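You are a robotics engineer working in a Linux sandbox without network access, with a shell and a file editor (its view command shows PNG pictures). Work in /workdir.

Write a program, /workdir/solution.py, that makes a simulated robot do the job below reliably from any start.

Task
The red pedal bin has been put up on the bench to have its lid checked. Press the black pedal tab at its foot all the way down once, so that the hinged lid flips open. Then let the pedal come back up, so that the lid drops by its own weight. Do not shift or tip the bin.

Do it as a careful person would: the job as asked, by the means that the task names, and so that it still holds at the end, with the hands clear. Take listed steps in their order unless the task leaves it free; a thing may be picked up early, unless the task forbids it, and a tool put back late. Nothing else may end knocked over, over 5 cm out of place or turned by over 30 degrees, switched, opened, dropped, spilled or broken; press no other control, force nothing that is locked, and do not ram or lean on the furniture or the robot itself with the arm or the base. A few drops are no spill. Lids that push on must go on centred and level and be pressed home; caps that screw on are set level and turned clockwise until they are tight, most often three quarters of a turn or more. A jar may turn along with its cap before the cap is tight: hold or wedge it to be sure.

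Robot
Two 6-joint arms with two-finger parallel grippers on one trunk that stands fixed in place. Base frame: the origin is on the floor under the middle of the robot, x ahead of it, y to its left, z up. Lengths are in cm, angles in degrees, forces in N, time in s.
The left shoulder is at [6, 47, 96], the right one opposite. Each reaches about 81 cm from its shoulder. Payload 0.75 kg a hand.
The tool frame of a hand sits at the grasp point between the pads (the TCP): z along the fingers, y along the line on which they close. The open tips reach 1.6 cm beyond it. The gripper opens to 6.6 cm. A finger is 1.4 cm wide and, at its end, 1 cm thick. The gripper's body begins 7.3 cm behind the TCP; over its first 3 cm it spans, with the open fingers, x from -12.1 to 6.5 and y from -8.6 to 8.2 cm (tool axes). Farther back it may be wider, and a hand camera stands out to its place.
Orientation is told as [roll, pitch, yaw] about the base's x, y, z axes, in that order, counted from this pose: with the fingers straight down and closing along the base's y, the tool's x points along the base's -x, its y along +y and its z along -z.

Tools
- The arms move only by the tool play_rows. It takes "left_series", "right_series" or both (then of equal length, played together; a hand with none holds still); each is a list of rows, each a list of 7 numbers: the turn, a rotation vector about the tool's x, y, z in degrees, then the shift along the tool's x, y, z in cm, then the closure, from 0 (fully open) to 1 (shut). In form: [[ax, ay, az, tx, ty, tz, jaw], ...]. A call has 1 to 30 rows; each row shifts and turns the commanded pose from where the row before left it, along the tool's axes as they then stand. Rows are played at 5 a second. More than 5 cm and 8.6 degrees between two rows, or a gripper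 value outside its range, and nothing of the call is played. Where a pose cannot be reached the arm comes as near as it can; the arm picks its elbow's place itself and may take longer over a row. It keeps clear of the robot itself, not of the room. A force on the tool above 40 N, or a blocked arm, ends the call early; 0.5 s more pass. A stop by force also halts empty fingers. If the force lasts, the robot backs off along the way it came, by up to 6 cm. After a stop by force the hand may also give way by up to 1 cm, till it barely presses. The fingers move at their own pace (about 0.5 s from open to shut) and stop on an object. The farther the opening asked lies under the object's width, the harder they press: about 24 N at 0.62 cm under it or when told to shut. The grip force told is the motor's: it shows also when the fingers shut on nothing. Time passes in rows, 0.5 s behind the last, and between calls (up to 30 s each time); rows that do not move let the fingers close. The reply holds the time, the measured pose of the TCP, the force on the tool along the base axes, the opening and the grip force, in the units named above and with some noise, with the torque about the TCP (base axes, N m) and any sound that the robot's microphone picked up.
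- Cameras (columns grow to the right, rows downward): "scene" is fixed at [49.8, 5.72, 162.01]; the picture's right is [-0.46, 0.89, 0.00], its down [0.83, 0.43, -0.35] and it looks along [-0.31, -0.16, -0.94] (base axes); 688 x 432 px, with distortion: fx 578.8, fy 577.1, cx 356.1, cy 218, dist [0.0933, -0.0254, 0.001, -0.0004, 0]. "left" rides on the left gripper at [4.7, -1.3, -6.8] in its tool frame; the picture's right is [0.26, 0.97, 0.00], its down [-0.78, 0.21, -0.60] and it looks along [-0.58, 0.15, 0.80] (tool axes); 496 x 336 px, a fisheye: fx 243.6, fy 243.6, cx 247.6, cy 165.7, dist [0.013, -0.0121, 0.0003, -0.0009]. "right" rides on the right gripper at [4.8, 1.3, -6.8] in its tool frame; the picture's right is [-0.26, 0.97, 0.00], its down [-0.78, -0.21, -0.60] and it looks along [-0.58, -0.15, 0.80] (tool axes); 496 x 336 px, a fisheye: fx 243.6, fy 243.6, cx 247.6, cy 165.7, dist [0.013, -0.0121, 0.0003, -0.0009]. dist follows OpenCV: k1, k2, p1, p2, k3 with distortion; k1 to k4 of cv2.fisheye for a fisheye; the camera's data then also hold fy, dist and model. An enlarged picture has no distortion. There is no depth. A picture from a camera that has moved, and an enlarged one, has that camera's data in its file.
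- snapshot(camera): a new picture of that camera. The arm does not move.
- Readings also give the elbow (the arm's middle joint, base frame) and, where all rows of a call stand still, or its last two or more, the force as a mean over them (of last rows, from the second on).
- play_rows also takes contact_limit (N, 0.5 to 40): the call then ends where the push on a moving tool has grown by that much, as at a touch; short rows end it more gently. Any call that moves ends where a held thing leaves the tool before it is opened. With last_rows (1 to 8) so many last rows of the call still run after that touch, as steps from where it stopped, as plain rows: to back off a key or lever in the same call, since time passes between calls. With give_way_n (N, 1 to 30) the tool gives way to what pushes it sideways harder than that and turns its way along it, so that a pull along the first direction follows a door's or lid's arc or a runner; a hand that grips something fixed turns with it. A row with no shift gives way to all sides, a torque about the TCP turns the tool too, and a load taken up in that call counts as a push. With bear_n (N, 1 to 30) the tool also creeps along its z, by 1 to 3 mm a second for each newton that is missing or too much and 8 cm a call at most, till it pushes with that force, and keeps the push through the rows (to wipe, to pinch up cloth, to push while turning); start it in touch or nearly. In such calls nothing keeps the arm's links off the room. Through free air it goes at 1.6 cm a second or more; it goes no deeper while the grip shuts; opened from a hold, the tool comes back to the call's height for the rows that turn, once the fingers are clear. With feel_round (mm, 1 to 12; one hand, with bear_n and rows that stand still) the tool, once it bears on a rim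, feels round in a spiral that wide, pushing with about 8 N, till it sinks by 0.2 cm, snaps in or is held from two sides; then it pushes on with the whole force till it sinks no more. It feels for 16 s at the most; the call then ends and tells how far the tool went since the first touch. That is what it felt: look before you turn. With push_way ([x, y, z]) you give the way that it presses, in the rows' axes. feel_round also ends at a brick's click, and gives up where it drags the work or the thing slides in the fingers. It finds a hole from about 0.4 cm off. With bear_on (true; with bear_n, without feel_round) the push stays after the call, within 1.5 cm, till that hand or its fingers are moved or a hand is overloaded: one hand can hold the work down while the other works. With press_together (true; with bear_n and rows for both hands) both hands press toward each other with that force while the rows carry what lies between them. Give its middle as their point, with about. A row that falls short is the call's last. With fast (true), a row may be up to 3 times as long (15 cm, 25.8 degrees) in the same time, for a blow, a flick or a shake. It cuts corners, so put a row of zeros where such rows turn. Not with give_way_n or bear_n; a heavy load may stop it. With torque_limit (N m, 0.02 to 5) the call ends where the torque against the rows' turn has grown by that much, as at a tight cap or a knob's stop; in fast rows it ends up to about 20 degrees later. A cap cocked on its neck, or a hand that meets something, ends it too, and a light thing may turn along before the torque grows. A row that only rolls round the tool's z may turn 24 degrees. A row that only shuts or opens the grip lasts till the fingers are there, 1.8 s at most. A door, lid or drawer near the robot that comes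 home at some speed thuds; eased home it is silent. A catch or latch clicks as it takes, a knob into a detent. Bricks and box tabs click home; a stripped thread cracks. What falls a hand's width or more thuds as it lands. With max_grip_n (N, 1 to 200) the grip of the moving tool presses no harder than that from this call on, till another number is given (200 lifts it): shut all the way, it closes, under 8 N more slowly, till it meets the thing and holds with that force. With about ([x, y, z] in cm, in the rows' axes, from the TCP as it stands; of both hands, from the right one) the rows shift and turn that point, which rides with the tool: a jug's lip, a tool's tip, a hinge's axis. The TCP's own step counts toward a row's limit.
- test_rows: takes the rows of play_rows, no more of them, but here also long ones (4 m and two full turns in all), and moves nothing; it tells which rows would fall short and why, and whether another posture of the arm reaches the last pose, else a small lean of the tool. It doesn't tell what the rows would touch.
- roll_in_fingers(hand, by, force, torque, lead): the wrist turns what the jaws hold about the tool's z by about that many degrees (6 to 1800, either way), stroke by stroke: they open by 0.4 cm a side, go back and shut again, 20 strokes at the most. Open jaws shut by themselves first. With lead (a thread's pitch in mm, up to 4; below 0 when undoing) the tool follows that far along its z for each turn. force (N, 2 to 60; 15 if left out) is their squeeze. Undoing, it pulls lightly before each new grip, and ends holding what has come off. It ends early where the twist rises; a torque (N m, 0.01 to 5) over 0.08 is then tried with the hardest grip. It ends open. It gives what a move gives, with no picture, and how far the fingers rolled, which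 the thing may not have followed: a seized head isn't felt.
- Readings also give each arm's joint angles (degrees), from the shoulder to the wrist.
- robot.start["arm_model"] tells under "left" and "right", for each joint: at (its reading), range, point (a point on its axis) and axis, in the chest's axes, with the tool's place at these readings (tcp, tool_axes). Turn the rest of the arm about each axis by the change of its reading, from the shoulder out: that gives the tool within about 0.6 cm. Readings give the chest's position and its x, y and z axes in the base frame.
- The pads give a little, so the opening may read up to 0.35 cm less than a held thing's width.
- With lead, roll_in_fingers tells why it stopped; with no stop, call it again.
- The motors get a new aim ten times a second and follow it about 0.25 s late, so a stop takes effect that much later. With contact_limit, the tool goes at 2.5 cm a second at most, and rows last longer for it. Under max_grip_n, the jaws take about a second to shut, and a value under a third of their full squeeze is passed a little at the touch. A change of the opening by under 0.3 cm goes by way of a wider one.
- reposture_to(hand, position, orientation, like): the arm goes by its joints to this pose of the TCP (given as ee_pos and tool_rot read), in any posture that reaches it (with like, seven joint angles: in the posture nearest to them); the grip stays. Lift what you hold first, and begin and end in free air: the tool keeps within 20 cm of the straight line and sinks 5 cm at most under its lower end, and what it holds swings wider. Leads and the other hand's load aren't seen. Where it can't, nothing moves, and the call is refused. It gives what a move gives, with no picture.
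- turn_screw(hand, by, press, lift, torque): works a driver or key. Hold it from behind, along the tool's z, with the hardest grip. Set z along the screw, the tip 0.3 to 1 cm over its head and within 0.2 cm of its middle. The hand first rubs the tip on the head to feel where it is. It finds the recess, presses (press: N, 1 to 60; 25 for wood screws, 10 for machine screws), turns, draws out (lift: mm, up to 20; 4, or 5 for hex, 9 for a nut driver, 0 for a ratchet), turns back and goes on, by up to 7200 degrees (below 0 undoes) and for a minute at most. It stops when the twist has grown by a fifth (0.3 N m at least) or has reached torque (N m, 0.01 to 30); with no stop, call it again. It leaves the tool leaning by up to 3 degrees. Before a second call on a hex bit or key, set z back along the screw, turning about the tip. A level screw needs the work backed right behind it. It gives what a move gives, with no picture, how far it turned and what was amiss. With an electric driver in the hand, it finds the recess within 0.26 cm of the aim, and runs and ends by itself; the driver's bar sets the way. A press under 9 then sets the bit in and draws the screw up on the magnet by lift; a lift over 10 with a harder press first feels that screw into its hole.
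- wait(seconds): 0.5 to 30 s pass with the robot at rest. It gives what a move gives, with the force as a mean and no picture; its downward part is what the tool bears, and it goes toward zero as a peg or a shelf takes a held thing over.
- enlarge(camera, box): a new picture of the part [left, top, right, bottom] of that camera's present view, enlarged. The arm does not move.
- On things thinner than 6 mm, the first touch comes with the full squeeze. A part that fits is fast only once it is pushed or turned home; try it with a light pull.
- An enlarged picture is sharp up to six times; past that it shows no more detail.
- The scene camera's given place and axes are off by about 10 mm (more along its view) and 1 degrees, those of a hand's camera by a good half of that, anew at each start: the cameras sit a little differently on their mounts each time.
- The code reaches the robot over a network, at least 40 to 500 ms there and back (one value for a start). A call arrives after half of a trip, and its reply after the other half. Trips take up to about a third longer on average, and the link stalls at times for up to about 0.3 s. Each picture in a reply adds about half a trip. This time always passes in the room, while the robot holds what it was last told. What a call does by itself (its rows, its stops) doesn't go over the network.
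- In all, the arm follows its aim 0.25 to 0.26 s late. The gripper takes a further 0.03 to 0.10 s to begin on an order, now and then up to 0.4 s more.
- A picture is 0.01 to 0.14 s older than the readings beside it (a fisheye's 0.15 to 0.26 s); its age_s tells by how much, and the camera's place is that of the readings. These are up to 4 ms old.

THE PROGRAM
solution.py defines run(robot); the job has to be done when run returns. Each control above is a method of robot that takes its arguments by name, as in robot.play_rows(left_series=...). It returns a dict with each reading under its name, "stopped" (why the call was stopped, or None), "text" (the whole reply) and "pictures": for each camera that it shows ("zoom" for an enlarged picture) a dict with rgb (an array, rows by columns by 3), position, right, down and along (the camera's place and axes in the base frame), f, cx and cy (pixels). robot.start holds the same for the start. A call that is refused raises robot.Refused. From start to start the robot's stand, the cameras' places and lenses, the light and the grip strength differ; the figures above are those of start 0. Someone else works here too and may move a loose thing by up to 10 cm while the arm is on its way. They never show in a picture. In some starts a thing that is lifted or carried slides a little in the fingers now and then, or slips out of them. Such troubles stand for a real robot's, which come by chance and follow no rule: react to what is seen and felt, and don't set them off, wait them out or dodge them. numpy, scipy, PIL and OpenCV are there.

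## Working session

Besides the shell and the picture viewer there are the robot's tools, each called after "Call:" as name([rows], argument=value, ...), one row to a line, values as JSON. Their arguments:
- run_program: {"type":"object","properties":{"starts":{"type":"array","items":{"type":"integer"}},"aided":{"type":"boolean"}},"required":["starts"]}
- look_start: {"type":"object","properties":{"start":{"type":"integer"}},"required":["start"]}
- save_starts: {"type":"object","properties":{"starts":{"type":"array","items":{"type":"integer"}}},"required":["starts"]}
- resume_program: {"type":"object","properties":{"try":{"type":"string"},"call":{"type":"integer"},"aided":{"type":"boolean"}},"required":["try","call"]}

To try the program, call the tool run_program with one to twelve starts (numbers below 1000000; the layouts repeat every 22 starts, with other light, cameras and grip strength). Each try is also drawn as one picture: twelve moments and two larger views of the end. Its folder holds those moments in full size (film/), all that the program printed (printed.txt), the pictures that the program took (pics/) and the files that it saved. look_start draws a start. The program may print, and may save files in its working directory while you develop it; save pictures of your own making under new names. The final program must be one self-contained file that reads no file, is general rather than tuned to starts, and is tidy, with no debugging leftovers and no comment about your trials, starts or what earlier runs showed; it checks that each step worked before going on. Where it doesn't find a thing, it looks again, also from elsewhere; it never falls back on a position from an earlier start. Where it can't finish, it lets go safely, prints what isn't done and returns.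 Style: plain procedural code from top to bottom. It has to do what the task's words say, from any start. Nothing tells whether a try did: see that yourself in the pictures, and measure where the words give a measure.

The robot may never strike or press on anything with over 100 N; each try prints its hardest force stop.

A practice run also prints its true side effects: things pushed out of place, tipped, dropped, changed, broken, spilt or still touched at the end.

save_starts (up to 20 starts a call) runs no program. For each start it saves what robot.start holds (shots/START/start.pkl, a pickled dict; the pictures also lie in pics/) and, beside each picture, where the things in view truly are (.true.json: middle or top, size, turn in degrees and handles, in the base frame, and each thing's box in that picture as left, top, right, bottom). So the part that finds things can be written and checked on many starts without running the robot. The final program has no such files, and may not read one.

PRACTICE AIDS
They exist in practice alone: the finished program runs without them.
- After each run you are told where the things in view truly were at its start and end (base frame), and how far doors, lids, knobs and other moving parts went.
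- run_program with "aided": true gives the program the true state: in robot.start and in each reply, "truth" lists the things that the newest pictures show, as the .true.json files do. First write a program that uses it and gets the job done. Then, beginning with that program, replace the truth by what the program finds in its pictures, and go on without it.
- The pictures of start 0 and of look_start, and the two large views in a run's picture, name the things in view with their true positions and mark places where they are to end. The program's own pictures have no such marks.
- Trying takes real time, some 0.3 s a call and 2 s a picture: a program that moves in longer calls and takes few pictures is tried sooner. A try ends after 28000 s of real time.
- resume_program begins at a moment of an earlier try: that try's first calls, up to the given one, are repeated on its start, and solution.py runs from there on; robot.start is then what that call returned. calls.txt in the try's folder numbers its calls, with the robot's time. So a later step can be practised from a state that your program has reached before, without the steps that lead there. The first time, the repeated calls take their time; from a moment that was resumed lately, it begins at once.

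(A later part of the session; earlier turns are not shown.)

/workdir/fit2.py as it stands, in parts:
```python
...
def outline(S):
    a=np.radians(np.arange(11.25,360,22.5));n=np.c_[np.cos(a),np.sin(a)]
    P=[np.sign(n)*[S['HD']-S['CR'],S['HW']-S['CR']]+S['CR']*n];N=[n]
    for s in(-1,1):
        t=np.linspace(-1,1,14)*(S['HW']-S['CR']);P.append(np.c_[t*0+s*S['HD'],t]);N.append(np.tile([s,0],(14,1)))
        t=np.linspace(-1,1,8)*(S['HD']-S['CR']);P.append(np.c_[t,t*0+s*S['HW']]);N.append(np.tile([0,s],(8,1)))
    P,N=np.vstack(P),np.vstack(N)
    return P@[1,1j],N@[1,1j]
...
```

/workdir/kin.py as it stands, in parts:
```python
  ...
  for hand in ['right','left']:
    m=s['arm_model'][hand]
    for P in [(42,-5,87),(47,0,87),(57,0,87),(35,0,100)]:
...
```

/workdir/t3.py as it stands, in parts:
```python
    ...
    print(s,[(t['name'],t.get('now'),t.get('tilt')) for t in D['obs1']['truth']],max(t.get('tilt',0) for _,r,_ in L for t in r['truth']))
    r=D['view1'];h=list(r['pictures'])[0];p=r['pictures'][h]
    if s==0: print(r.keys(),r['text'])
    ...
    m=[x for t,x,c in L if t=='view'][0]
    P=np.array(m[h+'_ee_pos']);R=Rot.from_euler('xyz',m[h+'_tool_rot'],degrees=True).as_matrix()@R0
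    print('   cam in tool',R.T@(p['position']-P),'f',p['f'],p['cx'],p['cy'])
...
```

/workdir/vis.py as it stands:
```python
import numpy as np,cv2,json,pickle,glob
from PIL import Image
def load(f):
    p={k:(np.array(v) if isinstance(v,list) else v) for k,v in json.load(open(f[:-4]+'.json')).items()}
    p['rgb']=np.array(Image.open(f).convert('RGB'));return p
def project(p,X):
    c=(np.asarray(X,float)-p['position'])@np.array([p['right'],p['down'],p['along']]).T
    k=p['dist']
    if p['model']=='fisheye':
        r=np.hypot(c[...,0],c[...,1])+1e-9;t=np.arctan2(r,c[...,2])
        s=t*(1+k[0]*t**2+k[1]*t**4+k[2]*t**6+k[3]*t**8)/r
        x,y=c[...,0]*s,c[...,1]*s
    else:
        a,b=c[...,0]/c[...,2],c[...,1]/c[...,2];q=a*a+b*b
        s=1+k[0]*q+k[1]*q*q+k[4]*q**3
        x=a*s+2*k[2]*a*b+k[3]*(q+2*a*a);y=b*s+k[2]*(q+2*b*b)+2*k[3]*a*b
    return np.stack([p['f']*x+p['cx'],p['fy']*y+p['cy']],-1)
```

View /workdir/pics/f.png

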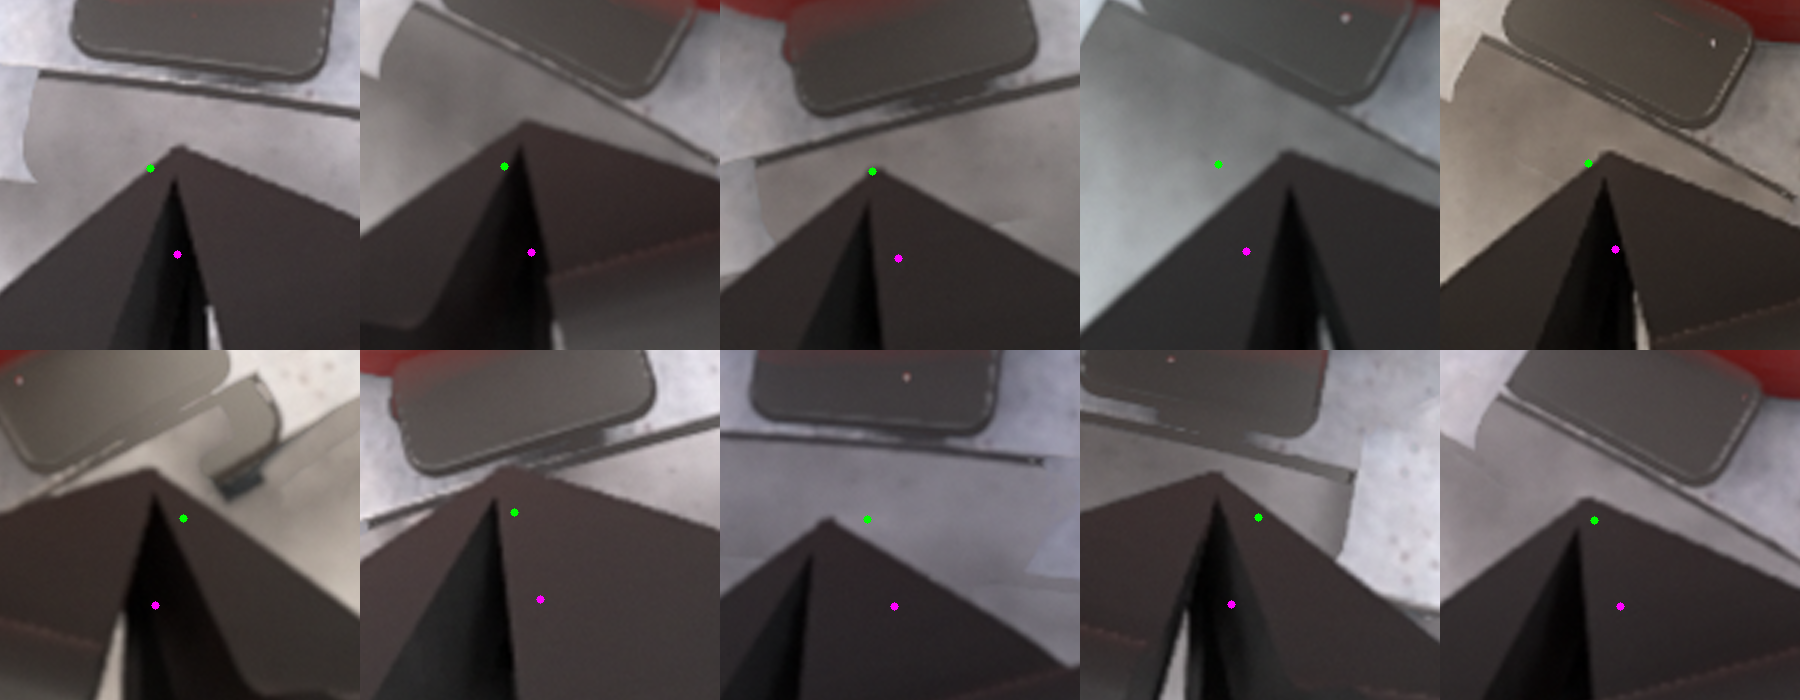

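```bash
cd /workdir; cp solution.py exp2.py; cat > solution.py <<'E'
"""Press the red bin's pedal all the way down once, then let it up so that the lid drops shut.

The nearer hand presses with its shut fingertips, guided by its own camera.
The other hand stands off to the side and watches the lid.
Lengths are in cm, angles in degrees, forces in N.
"""
import cv2
import numpy as np
from scipy.ndimage import map_coordinates
from scipy.optimize import least_squares
from scipy.spatial.transform import Rotation

# The bin's shape. Its frame lies on its axis, level with the top of the pedal tab, which points along -x.
# A pose of the bin is [x, y, z, yaw, pitch, roll]; pitch and roll take up the camera's own error.
RADIUS = 12.35
WALL_FOOT, LID_TOP = -1.8, 32.0
TAB_OUT, TAB_HALF, TAB_CORNER, TAB_THICK = 15.2, np.array([2.5, 4.7]), 1.3, 0.6
TAB_TRAVEL = 2.9
PRESS_SPOT = np.array([-TAB_OUT - 0.6, 0.0, 0.0])
LID_OPEN_RISE, LID_SHUT_RISE = 16.0, 0.8

# The robot. The shut fingertips end in an edge: the camera sees one end of it, the other end presses.
SIDE = {"left": 1, "right": -1}
TIP_SEEN, TIP_PRESSING = np.array([0.7, 0.0, 1.7]), np.array([-0.7, 0.0, 1.7])
PRESS_TILT = 36.0        # keeps the gripper's body off both the bin's wall and the bench
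SPREAD = 0.33            # the soft arm gives outward by this much for each cm that it gives upward
PRESS_STEP, STALL = 0.5, 0.1
MOST_FORCE, MOST_GIVE = 32.0, 6.0
UP = np.array([0.0, 0.0, 1.0])


# ---------------------------------------------------------------- pictures

def camera_axes(pic):
    return np.array([pic["right"], pic["down"], pic["along"]], float)


def fisheye_gain(pic, angle):
    return np.polyval([*pic["dist"][::-1], 1.0], angle ** 2)


def project(pic, points):
    """Pixels of base-frame points in a hand camera's picture."""
    seen = (points - pic["position"]) @ camera_axes(pic).T
    off_axis = np.linalg.norm(seen[..., :2], axis=-1, keepdims=True) + 1e-9
    angle = np.arctan2(off_axis, seen[..., 2:])
    flat = seen[..., :2] / off_axis * angle * fisheye_gain(pic, angle)
    return flat * [pic["f"], pic["fy"]] + [pic["cx"], pic["cy"]]


def pixel_rays(pic, pixels):
    """Base-frame directions in which these pixels look."""
    flat = (pixels - [pic["cx"], pic["cy"]]) / [pic["f"], pic["fy"]]
    if pic["model"] == "fisheye":
        radius = np.linalg.norm(flat, axis=1, keepdims=True) + 1e-9
        angle = radius
        for _ in range(5):
            angle = radius / fisheye_gain(pic, angle)
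        rays = np.c_[flat / radius * np.sin(angle), np.cos(angle)]
    else:
        flat = cv2.undistortPoints(flat[:, None], np.eye(3), np.array(pic["dist"], float))[:, 0]
        rays = np.c_[flat, np.ones(len(flat))]
    return rays @ camera_axes(pic)


def smooth_colours(pic):
    return cv2.GaussianBlur(pic["rgb"].astype(np.float32), (0, 0), 0.8).transpose(2, 0, 1)


def red_mask(pic):
    red, green, blue = smooth_colours(pic)
    return red - np.maximum(green, blue) - abs(green - blue) > 0.33 * (red + 15)


def sample(image, pixels):
    return map_coordinates(image, [pixels[..., 1], pixels[..., 0]], order=1, cval=np.nan)


def level_rays(pic, pixels):
    """Pixel rays, scaled to advance by one cm over the ground."""
    rays = pixel_rays(pic, pixels)
    return rays / np.linalg.norm(rays[:, :2], axis=1, keepdims=True)


def pass_axis(pic, rays, place):
    """How far level rays run until they pass the upright line at place, and by how much they miss it."""
    dx, dy = place[0] - pic["position"][0], place[1] - pic["position"][1]
    return rays[:, 0] * dx + rays[:, 1] * dy, abs(rays[:, 0] * dy - rays[:, 1] * dx)


def find_body(pics, middle, reach, spacing):
    """Place of the upright cylinder within reach of middle that best covers the red pixels, or None."""
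    xs, ys, zs = (m + np.arange(-r, r + 0.1, spacing) for m, r in zip(middle, reach))
    score, red_count = np.zeros((len(xs), len(ys), len(zs))), 0
    for pic in pics:
        rows, cols = np.mgrid[4:pic["rgb"].shape[0]:8, 4:pic["rgb"].shape[1]:8].reshape(2, -1)
        rays = level_rays(pic, np.c_[cols, rows].astype(float))
        brightness = pic["rgb"].max(axis=2)
        red = red_mask(pic)[rows, cols]
        maybe_robot = brightness[rows, cols] < 0.45 * np.percentile(brightness, 90)
        vote = np.where(red, 1.0, np.where(maybe_robot, -0.1, -1.0))
        red_count += red.sum()
        for i, j in np.ndindex(len(xs), len(ys)):
            run, miss = pass_axis(pic, rays, (xs[i], ys[j]))
            hit = (miss < RADIUS) & (run > 0)
            half = np.sqrt(RADIUS ** 2 - miss[hit] ** 2)
            heights = pic["position"][2] + rays[hit, 2] * (run[hit] + [[-1], [1]] * half)
            covered = (heights.max(0) > zs[:, None] + WALL_FOOT) & (heights.min(0) < zs[:, None] + LID_TOP)
            score[i, j] += covered @ vote[hit]
    if score.max() < max(40, 0.5 * red_count):
        return None
    i, j, k = np.unravel_index(score.argmax(), score.shape)
    return np.array([xs[i], ys[j], zs[k]])


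def bin_turn(pose):
    return Rotation.from_euler("zyx", pose[3:], degrees=True)


def on_bin(pose, points):
    return bin_turn(pose).apply(points) + pose[:3]


def tab_outline(eye):
    """Points and outward normals of the tab's outline as seen from eye, all in the bin's frame."""
    around = np.radians(np.arange(11.25, 360, 22.5))
    normals = [np.c_[np.cos(around), np.sin(around)]]
    points = [np.sign(normals[0]) * (TAB_HALF - TAB_CORNER)]
    for normal, count in (([1, 0], 14), ([-1, 0], 14), ([0, 1], 8), ([0, -1], 8)):
        normals.append(np.tile(normal, (count, 1)))
        points.append((normal + np.outer(np.linspace(-1, 1, count), normal[::-1])) * (TAB_HALF - TAB_CORNER))
    normals = np.vstack(normals)
    points = np.vstack(points) + TAB_CORNER * normals - [TAB_OUT, 0]
    faces_eye = ((eye[:2] - points) * normals).sum(axis=1) > 0
    return np.c_[points, -TAB_THICK * faces_eye], np.c_[normals, np.zeros(len(normals))]


def wall_outline(eye):
    """The same for the red wall: its lower border and both of its sides."""
    half_seen = np.arccos(min(1.0, RADIUS / np.linalg.norm(eye[:2])))
    around = np.arctan2(eye[1], eye[0]) + half_seen * np.r_[np.linspace(-0.95, 0.95, 40), [-1] * 12, [1] * 12]
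    heights = WALL_FOOT + np.r_[np.zeros(40), np.tile(np.linspace(1, 14, 12), 2)]
    normals = np.c_[np.cos(around), np.sin(around), np.zeros(len(around))]
    return RADIUS * normals + np.outer(heights, UP), normals


def edge_images(pic):
    """For each outline, an image that steps up across it from inside to outside."""
    red, green, _ = smooth_colours(pic)
    mask = red_mask(pic)
    redness = (red - green) / (np.median((red - green)[mask]) if mask.any() else 255.0)
    return {wall_outline: -redness, tab_outline: np.log(red + 10) + 0.5 * redness}


def outline_pixels(pic, pose, outline):
    """An outline's points in the bin's frame, their pixels, and the outward directions in the picture."""
    points, normals = outline(bin_turn(pose).inv().apply(pic["position"] - pose[:3]))
    pixels = project(pic, on_bin(pose, points))
    outward = project(pic, on_bin(pose, points + 0.01 * normals)) - pixels
    return points, pixels, outward / np.linalg.norm(outward, axis=1, keepdims=True)


def nearest_edges(pic, image, pose, outline, reach):
    """Looks across an outline for the strongest step within reach (pixels) of each of its points."""
    points, pixels, outward = outline_pixels(pic, pose, outline)
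    offsets = np.arange(-reach, reach + 0.1, 0.25)
    probes = pixels[:, None] + outward[:, None] * offsets[:, None]
    steps = np.nan_to_num(sample(image, probes + outward[:, None]) - sample(image, probes - outward[:, None]))
    best = offsets[steps.argmax(axis=1)]
    found = (steps.max(axis=1) > 0.1) & (abs(best) < reach)
    return points[found], (pixels + outward * best[:, None])[found], outward[found], found & (abs(best) <= 1.5)


def fit_outlines(pic, images, pose, outlines, reaches):
    """Moves the pose, over ever shorter reaches, until the outlines lie on the picture's edges."""
    for reach in reaches:
        matches = [nearest_edges(pic, images[outline], pose, outline, reach)[:3] for outline in outlines]
        points, edges, outward = (np.vstack(part) for part in zip(*matches))
        if len(points) < 10:
            break

        def misfit(trial, start=pose):
            across = ((project(pic, on_bin(trial, points)) - edges) * outward).sum(axis=1)
            return np.r_[across, 0.1 * (trial - start), 0.3 * trial[4:]]

        pose = least_squares(misfit, pose, loss="soft_l1", f_scale=reach / 8).x
    return pose


def track_bin(pic, pose):
    """The bin's pose, refined from one that is nearly right; None if the picture does not bear it out."""
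    images = edge_images(pic)
    pose = fit_outlines(pic, images, pose, (wall_outline, tab_outline), (8, 5, 3, 3))
    on_edge = [nearest_edges(pic, image, pose, outline, 4)[3].mean() for outline, image in images.items()]
    print("DBG support", np.round(on_edge, 2), np.round(pose, 2))
    return pose if min(on_edge) > 0.35 and abs(pose[4:]).max() < 12 else None


def find_bin(pic, near):
    """The bin's pose from one picture of its foot: first the red body, then the tab round about it."""
    place = find_body([pic], near, (14, 14, 7), 1.0)
    if place is None:
        return None
    images = edge_images(pic)
    pose = fit_outlines(pic, images, np.r_[place, 0, 0, 0], (wall_outline,), (20, 12, 8, 5, 3))
    trials = [np.r_[pose[:3], yaw, pose[4:]] for yaw in np.arange(-90, 90.1, 1.5)]
    contrasts = []
    for trial in trials:
        _, pixels, outward = outline_pixels(pic, trial, tab_outline)
        step = sample(images[tab_outline], pixels + 4 * outward) - sample(images[tab_outline], pixels - 4 * outward)
        contrasts.append(np.clip(np.nan_to_num(step), 0, 0.4).mean())
    return track_bin(pic, trials[np.argmax(contrasts)])


def find_fingertip(pics, tcp, axes):
    """Where the pressing fingertip is in the last picture, for which the tool read tcp and axes.

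    The fingers are what stays dark in all pictures of that hand; their point shows how the camera sits.
    """
    pic = pics[-1]
    expected = tcp + axes @ TIP_SEEN
    pixel, behind = project(pic, np.array([expected, expected - 1.5 * axes[:, 2] - 0.7 * axes[:, 0]]))
    corner = np.round(pixel).astype(int) - 45
    brightest = np.max([smooth_colours(p)[1] for p in pics], axis=0)
    window = brightest[corner[1]:corner[1] + 100, corner[0]:corner[0] + 90]
    finger, ground = np.percentile(window[60:], 30), np.percentile(window[:30], 30)
    dark = cv2.morphologyEx(np.uint8(window < (finger + ground) / 2), cv2.MORPH_OPEN, np.ones((4, 4), np.uint8))
    labels = cv2.connectedComponents(dark)[1]
    rows, cols = np.nonzero(labels == np.bincount(labels[-10:].ravel(), dark[-10:].ravel()).argmax())
    fingers = np.c_[cols, rows] + corner
    point = fingers[np.argsort(fingers @ (pixel - behind))[-8:]].mean(axis=0)
    print("DBG tip", np.round(point - pixel, 1), round(finger), round(ground))
    seen = expected
    if ground > 1.3 * finger and np.linalg.norm(point - pixel) < 40:
        seen = pic["position"] + pixel_rays(pic, point[None])[0] * np.linalg.norm(expected - pic["position"])
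    return seen + axes @ (TIP_PRESSING - TIP_SEEN)


def silhouette(pic, place):
    """The red pixels of the bin and its lid, seen from the side, and the height that they reach."""
    mask = cv2.morphologyEx(np.uint8(red_mask(pic)), cv2.MORPH_OPEN, np.ones((3, 3), np.uint8)) > 0
    rows, cols = np.nonzero(mask)
    rays = level_rays(pic, np.c_[cols, rows].astype(float))
    run, miss = pass_axis(pic, rays, place)
    mask[rows, cols] = near = (miss < RADIUS + 7) & (run > 0)
    heights = np.sort(pic["position"][2] + rays[near, 2] * run[near])
    return mask, heights[-40] if len(heights) > 1000 else np.nan


# ---------------------------------------------------------------- arms

def tool_axes(heading, tilt, roll=0.0):
    """Fingers that lean from straight down toward heading by tilt, rolled about their own line."""
    return Rotation.from_euler("ZYZ", [heading, -tilt, roll], degrees=True).as_matrix() @ np.diag([-1.0, 1.0, -1.0])


def read_arm(arm, reply):
    """Notes where the arm has got to; it may lie well off the pose that it is told, its aim."""
    arm["tcp"] = np.array(reply[arm["name"] + "_ee_pos"], float)
    turn = Rotation.from_euler("xyz", reply[arm["name"] + "_tool_rot"], degrees=True)
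    arm["axes"] = turn.as_matrix() @ tool_axes(0, 0)
    arm["push"] = reply[arm["name"] + "_force"][2]


def start_arm(robot, name):
    shoulder = np.add(robot.start["arm_model"][name]["point"][1], robot.start["chest position"])
    arm = {"name": name, "side": SIDE[name], "shoulder": shoulder, "jaw": 0.0}
    read_arm(arm, robot.start)
    arm["aim"], arm["aim_axes"] = arm["tcp"], arm["axes"]
    return arm


def move(robot, arm, aim, axes, row_length=2.5):
    """Takes the arm's aim to this pose in a straight line. False if the arm was stopped on the way."""
    aim = np.array(aim, float)
    shift = aim - arm["aim"]
    turn = Rotation.from_matrix(arm["aim_axes"].T @ axes).as_rotvec(degrees=True)
    count = int(np.ceil(max(1, np.linalg.norm(shift) / row_length, np.linalg.norm(turn) / 8)))
    rows = []
    for k in range(count):
        now = arm["aim_axes"] @ Rotation.from_rotvec(turn * k / count, degrees=True).as_matrix()
        rows.append(np.r_[turn / count, now.T @ shift / count, arm["jaw"]].tolist())
    for first in range(0, count, 30):
        reply = robot.play_rows(**{arm["name"] + "_series": rows[first:first + 30]})
        read_arm(arm, reply)
        print("DBG", arm["name"], reply["clock"], np.round(arm["tcp"], 2), np.round(arm["tcp"] - aim, 2), reply[arm["name"] + "_force"], reply["stopped"], "THUD" * ("thud" in reply["text"]))
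        if reply["stopped"]:
            arm["aim"], arm["aim_axes"] = arm["tcp"], arm["axes"]
            return False
    arm["aim"], arm["aim_axes"] = aim, axes
    return True


def look(robot, camera):
    return robot.snapshot(camera=camera)["pictures"][camera]


def bearing(origin, target):
    return np.degrees(np.arctan2(target[1] - origin[1], target[0] - origin[0]))


def watch(robot, arm, place):
    """Posts the hand off to its side, its camera looking between the open fingers at place."""
    post = [28, 33 * arm["side"], 112]
    return move(robot, arm, post, tool_axes(bearing(post, place) - 6 * arm["side"], 45))


def turn_over(robot, arm):
    """Shuts the fingers and rolls the hand half a turn, close to the robot.

    Its camera then looks down on the fingertips, and its bulky side is away from the bin.
    """
    arm["jaw"] = 1.0
    spot = [25, 16 * arm["side"], 108]
    return all(move(robot, arm, spot, tool_axes(0, tilt, -roll * arm["side"]))
               for tilt, roll in ((0, 0), (0, 90), (25, 180)))


def stance(arm, pose, back, up, tilt=PRESS_TILT, aside=0.0):
    """Tool pose with the fingertip this far before, above and beside the spot to press.

    The hand faces the bin, turned toward the arm's own line the more the farther it has to reach.
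    """
    spot = on_bin(pose, PRESS_SPOT)
    share = np.clip((np.linalg.norm(spot - arm["shoulder"]) - 62) / 8, 0.3, 1.0)
    heading = pose[3] + share * (bearing(arm["shoulder"], spot) - pose[3])
    axes = tool_axes(heading, tilt, 180)
    offset = Rotation.from_euler("z", heading, degrees=True).apply([-back, aside, up])
    return spot + offset - axes @ TIP_PRESSING, axes


# ---------------------------------------------------------------- the job

def survey(pics):
    """Rough place of the bin anywhere before the robot, or None."""
    return find_body(pics, (65, 0, 88), (26, 44, 16), 2.0)


def search(robot, arms):
    """Looks for the bin from the start, then with both hands from the sides, in several directions."""
    place = survey(robot.start["pictures"].values())
    for y in (0, 30, -30):
        if place is not None:
            break
        for arm in arms:
            move(robot, arm, [25, 28 * arm["side"], 110], arm["aim_axes"])
            watch(robot, arm, (65, y))
        place = survey([look(robot, camera) for camera in ("scene", "left", "right")])
    return place


def approach(robot, hand, place, aside):
    """Brings the fingertip just above the tab, looking before each leg.

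    Returns the bin's pose and the TCP's height at which the tab should be met, or None if the tab is lost.
    """
    pics = [look(robot, hand["name"])]
    pose = np.r_[place, 0, 0, 0]
    for back, up, tilt, offset in ((12, 16, 48, aside), (4.5, 7, PRESS_TILT, 0)):
        if not move(robot, hand, *stance(hand, pose, back, up, tilt, offset)):
            return None
        pics.append(look(robot, hand["name"]))
        earlier, pose = pose, find_bin(pics[-1], pose[:3])
        if pose is None:
            return None
    if np.linalg.norm(on_bin(pose, PRESS_SPOT) - on_bin(earlier, PRESS_SPOT)) > 4:
        return None
    for _ in range(4):
        way = on_bin(pose, PRESS_SPOT) - find_fingertip(pics, hand["tcp"], hand["axes"])
        along, across, down = bin_turn(pose).inv().apply(way)
        print("DBG way", round(along, 2), round(across, 2), round(down, 2))
        if abs(along) < 0.4 and abs(across) < 1.0:
            return pose, hand["tcp"][2] + down
        shift = Rotation.from_euler("z", pose[3], degrees=True).apply([along, across, min(0, down + 3.5)])
        if not move(robot, hand, hand["aim"] + shift, hand["aim_axes"], 1.0):
            return None
        pics.append(look(robot, hand["name"]))
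        pose = track_bin(pics[-1], pose)
        if pose is None:
            return None
    return None


def stroke(robot, hand, hover, rise, row_length):
    """One step up or down below the hover, drawing the aim in as the arm gives, so as not to drag the bin."""
    outward = (hover["tcp"] - hand["shoulder"]) * [1, 1, 0]
    give = (hand["tcp"] - hand["aim"])[2] - (hover["tcp"] - hover["aim"])[2]
    aim = hover["aim"] - SPREAD * give * outward / np.linalg.norm(outward)
    aim[2] = hand["aim"][2] + rise
    return move(robot, hand, aim, hand["aim_axes"], row_length)


def press(robot, hand, hover, tab_height, lid_rise):
    """Goes down step by step until the hand stalls with the lid wide open: "down", else "stuck" or "missed"."""
    lowest = tab_height - 3.0
    for _ in range(40):
        height = hand["tcp"][2]
        if not stroke(robot, hand, hover, -PRESS_STEP, 0.3):
            break
        if height - hand["tcp"][2] < STALL and height < tab_height + 2.5:
            lowest = tab_height - TAB_TRAVEL - 3.0
            rise = lid_rise()
            print("DBG rise", round(rise, 2))
            if rise > LID_OPEN_RISE:
                return "down"
        if hand["tcp"][2] < lowest:
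            return "missed"
        if hand["push"] > MOST_FORCE or (hand["tcp"] - hand["aim"])[2] > MOST_GIVE:
            break
    return "stuck"


def release(robot, hand, hover):
    """Lets the pedal up gently, until the fingertip is off it."""
    clear = hand["tcp"][2] + TAB_TRAVEL + 1.0
    for _ in range(30):
        if hand["tcp"][2] > clear:
            break
        stroke(robot, hand, hover, PRESS_STEP, 0.12)


def withdraw(robot, hand):
    """Draws the hand back along its fingers and up, clear of the bin."""
    move(robot, hand, hand["aim"] - 6 * hand["aim_axes"][:, 2], hand["aim_axes"], 1.0)
    move(robot, hand, [28, 12 * hand["side"], 108], tool_axes(0, 25, 180))


def run(robot):
    left, right = start_arm(robot, "left"), start_arm(robot, "right")
    place = search(robot, (left, right))
    print("DBG place", place)
    if place is None:
        print("Not done: the red bin was not found; the pedal is not pressed.")
        return

    hand, watcher = (left, right) if place[1] > 0 else (right, left)
    if not (move(robot, watcher, [25, 28 * watcher["side"], 110], watcher["aim_axes"])
            and watch(robot, watcher, place) and turn_over(robot, hand)):
        print("Not done: an arm was stopped on its way; the pedal is not pressed.")
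        return

    outcome = "missed"
    for aside in (0, 0, 4, -4, 0):
        place = survey([look(robot, "scene"), look(robot, watcher["name"])])
        print("DBG place", place)
        if place is None:
            continue
        watch(robot, watcher, place)
        found = approach(robot, hand, place, aside)
        if found is not None:
            pose, tab_height = found
            before, shut_height = silhouette(look(robot, watcher["name"]), pose)

            def lid_rise():
                return silhouette(look(robot, watcher["name"]), pose)[1] - shut_height

            if np.isfinite(shut_height):
                hover = dict(hand)
                outcome = press(robot, hand, hover, tab_height, lid_rise)
                print("DBG", outcome, tab_height)
                if outcome != "missed":
                    release(robot, hand, hover)
        withdraw(robot, hand)
        if outcome != "missed":
            break
    if outcome != "down":
        print("Not done: the pedal " + ("did not go all the way down." if outcome == "stuck" else "was not reached."))
        return

    for _ in range(3):
        after, height = silhouette(look(robot, watcher["name"]), pose)
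        if abs(height - shut_height) < LID_SHUT_RISE:
            break
        robot.wait(seconds=2)
    else:
        print("Not done: the pedal was pressed and let go, but the lid is not seen shut.")
        return
    print("DBG end", height - shut_height, (after ^ before).sum() / before.sum())
    if (after ^ before).sum() > 0.1 * before.sum():
        print("The lid opened and dropped shut, but the bin seems to have shifted.")
        return
    print("Done: the pedal went all the way down once, the lid opened and has dropped shut.")
E
cat > t4.py <<'E'
import solution as S,glob,json,numpy as np,cv2,time,pickle
from vis import load
from PIL import Image
np.set_printoptions(precision=2,suppress=True,linewidth=200)
def draw(p,q):
    im=cv2.resize(p['rgb'],None,fx=2,fy=2,interpolation=cv2.INTER_CUBIC)
    if q is not None:
      for o in (S.wall_outline,S.tab_outline):
        for u,v in S.outline_pixels(p,q,o)[1]: cv2.circle(im,(int(round(2*u+.5)),int(round(2*v+.5))),1,(0,255,0),-1)
    return im
if __name__=='__main__':
  ims=[]
  for s in [0,2,3,4,5,6,7,8,9,10,11,12]:
    f=sorted(x for x in glob.glob(f'runs/005_start{s}/pics/*.png') if '000_' not in x and 'scene' not in x)
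    T={t['name']:t for t in json.load(open(f'shots/{s}/pics/000_scene.true.json'))['things']}
    c=np.array(T['rag bin']['centre'])
    for k in (0,2,3):
        p=load(f[k]);print(s,k,c[:2],end=' ');q=S.find_bin(p,np.array([c[0]+1.3,c[1]-2.2,85]))
        if s in(2,5,6,8): ims.append(draw(p,q)[:380,200:800])
    a,h0=S.silhouette(load(f[1]),c);b,h1=S.silhouette(load(f[4]),c)
    print('   lid',round(h0,1),round(h1-h0,1), end=' ')
    if len(f)>6:
        b,h2=S.silhouette(load(f[6]),c);print(round(h2-h0,2),(a^b).sum()/a.sum(),end='')
    print(' survey',S.survey([load(f[1]),load(f'runs/005_start{s}/pics/000_scene.png')])-[c[0],c[1],86.4],S.survey([load(f'runs/005_start{s}/pics/000_{k}.png') for k in('scene','left','right')])-[c[0],c[1],86.4])
  Image.fromarray(np.vstack([np.hstack(ims[k:k+3]) for k in range(0,12,3)])).save('pics/f.png')
E
time python3 t4.py
```

```text
0 0 [58. -5.] DBG support [0.61 0.9 ] [58.86 -5.4  86.8   0.79 -1.5   0.64]
0 2 [58. -5.] DBG support [0.69 0.72] [58.7  -5.45 86.27  0.31 -0.06 -0.54]
0 3 [58. -5.] DBG support [0.64 0.57] [58.64 -5.44 86.44  0.22 -0.66 -0.46]
   lid 118.4 18.6 -0.04 0.02394822006472492 survey [ 1.  -1.  -2.4] [ 1.  -1.  -2.4]
2 0 [63.  0.] DBG support [0.8 0.8] [64.04 -0.07 85.9  -3.19 -1.43  5.65]
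2 2 [63.  0.] DBG support [0.73 0.6 ] [63.5  -1.17 85.82 -3.86 -1.35  5.62]
2 3 [63.  0.] DBG support [0.67 0.45] [63.25 -1.63 85.99 -3.99 -1.96  5.73]
   lid 118.1 17.8  survey [ 0.   0.  -2.4] [ 2.   0.  -4.4]
3 0 [58. -5.] DBG support [0.72 0.92] [59.66 -4.34 86.49  2.1  -1.34 -0.91]
3 2 [58. -5.] DBG support [0.72 0.65] [58.88 -3.79 85.78  2.45 -0.69 -1.16]
3 3 [58. -5.] DBG support [0.67 0.53] [58.73 -3.66 85.71  2.47 -1.13 -1.52]
   lid 122.6 18.7 -0.09 0.03395386232914837 survey [-1.   1.   1.6] [ 1.   1.  -2.4]
4 0 [63. -5.] DBG support [0.67 0.85] [63.14 -5.29 86.15  1.08 -0.09 -1.27]
4 2 [63. -5.] DBG support [0.7  0.65] [63.16 -5.16 86.18  1.13 -0.47 -1.05]
4 3 [63. -5.] DBG support [0.62 0.65] [63.19 -5.03 86.08  1.15 -0.19 -1.35]
   lid 119.1 18.4 -0.15 0.024784259578874698 survey [ 0.   1.  -0.4] [ 2.   1.  -2.4]
5 0 [63.  0.] DBG support [0.86 0.35] [62.8   2.16 83.71 -3.88  4.04  0.49]
5 2 [63.  0.] DBG support [0.72 0.62] [63.59  2.33 83.99  2.08  4.39  0.46]
5 3 [63.  0.] DBG support [0.58 0.53] [63.94  2.43 84.39  2.48  3.38  0.47]
   lid 123.1 17.9  survey [ 0.  -2.   1.6] [ 0.   0.  -2.4]
6 0 [58. -5.] DBG support [0.67 0.75] [58.9  -4.36 88.85  2.79 -2.19 -1.6 ]
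6 2 [58. -5.] DBG support [0.7  0.68] [58.08 -3.78 88.5   3.47 -2.57 -0.73]
6 3 [58. -5.] DBG support [0.64 0.55] [57.66 -3.55 88.36  3.49 -2.78 -0.92]
   lid 119.4 19.2 -0.04 0.034449598370856434 survey [ 3.  -1.  -2.4] [ 1.  -1.   1.6]
7 0 [63. -5.] DBG support [0.8 0.8] [63.42 -3.95 85.96  2.37 -0.36 -0.01]
7 2 [63. -5.] DBG support [0.73 0.7 ] [63.29 -3.92 85.88  2.39 -0.48  0.05]
7 3 [63. -5.] DBG support [0.69 0.58] [63.2  -3.88 85.93  2.2  -1.07 -0.36]
   lid 118.8 18.4 -0.03 0.03486042473620943 survey [ 0.  -1.  -2.4] [ 0.   1.  -2.4]
8 0 [63.  0.] DBG support [0.77 0.8 ] [64.6  -0.13 86.05 -1.17  0.61 -0.11]
8 2 [63.  0.] DBG support [0.72 0.5 ] [64.28 -0.17 85.41 -0.94  0.99 -0.  ]
8 3 [63.  0.] DBG support [0.59 0.5 ] [64.17 -0.18 85.57 -0.93  0.76  0.13]
   lid 119.7 18.2 0.01 0.03812855787476281 survey [ 0.   0.  -0.4] [ 2.   0.  -2.4]
9 0 [58. -5.] DBG support [0.67 0.87] [57.94 -3.5  88.24  2.86 -1.03  0.95]
9 2 [58. -5.] DBG support [0.7  0.55] [57.88 -4.06 87.45  2.51  0.48  0.15]
9 3 [58. -5.] DBG support [0.64 0.42] [57.83 -4.22 87.43  2.54  0.17  0.5 ]
   lid 116.8 18.6 -0.01 0.021486123545210387 survey [ 1.   1.  -2.4] [-1.   1.   3.6]
10 0 [63. -5.] DBG support [0.66 0.93] [63.36 -2.86 87.43  2.92 -3.85  0.76]
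10 2 [63. -5.] DBG support [0.7  0.77] [62.91 -2.85 86.38  3.06 -1.29 -1.88]
10 3 [63. -5.] DBG support [0.72 0.63] [62.78 -2.81 86.31  3.05 -1.54 -1.66]
   lid 120.9 18.8 -0.02 0.029947916666666668 survey [ 2.  -1.  -0.4] [ 4.  -1.  -4.4]
11 0 [63.  0.] DBG support [0.64 0.75] [64.2   1.38 86.85  0.49 -2.01  0.11]
11 2 [63.  0.] DBG support [0.72 0.6 ] [64.08  1.04 86.38  0.26 -1.38  0.93]
11 3 [63.  0.] DBG support [0.66 0.65] [63.96  0.85 86.09  0.2  -0.85  1.68]
   lid 121.8 18.3 -0.02 0.021972829297105728 survey [ 0.   0.  -0.4] [ 2.   0.  -4.4]
12 0 [63. -5.] DBG support [0.77 0.88] [63.12 -4.5  85.89  1.24  1.2   0.5 ]
12 2 [63. -5.] DBG support [0.72 0.67] [63.48 -4.94 85.94  0.52  0.71  0.56]
12 3 [63. -5.] DBG support [0.61 0.53] [63.6  -5.18 85.86  0.2   0.81  0.91]
   lid 121.0 19.1 0.02 0.038382635166435045 survey [ 2.  -1.  -0.4] [ 2.  -1.  -0.4]
real	0m26.763s
user	0m26.052s
sys	0m0.677s
```

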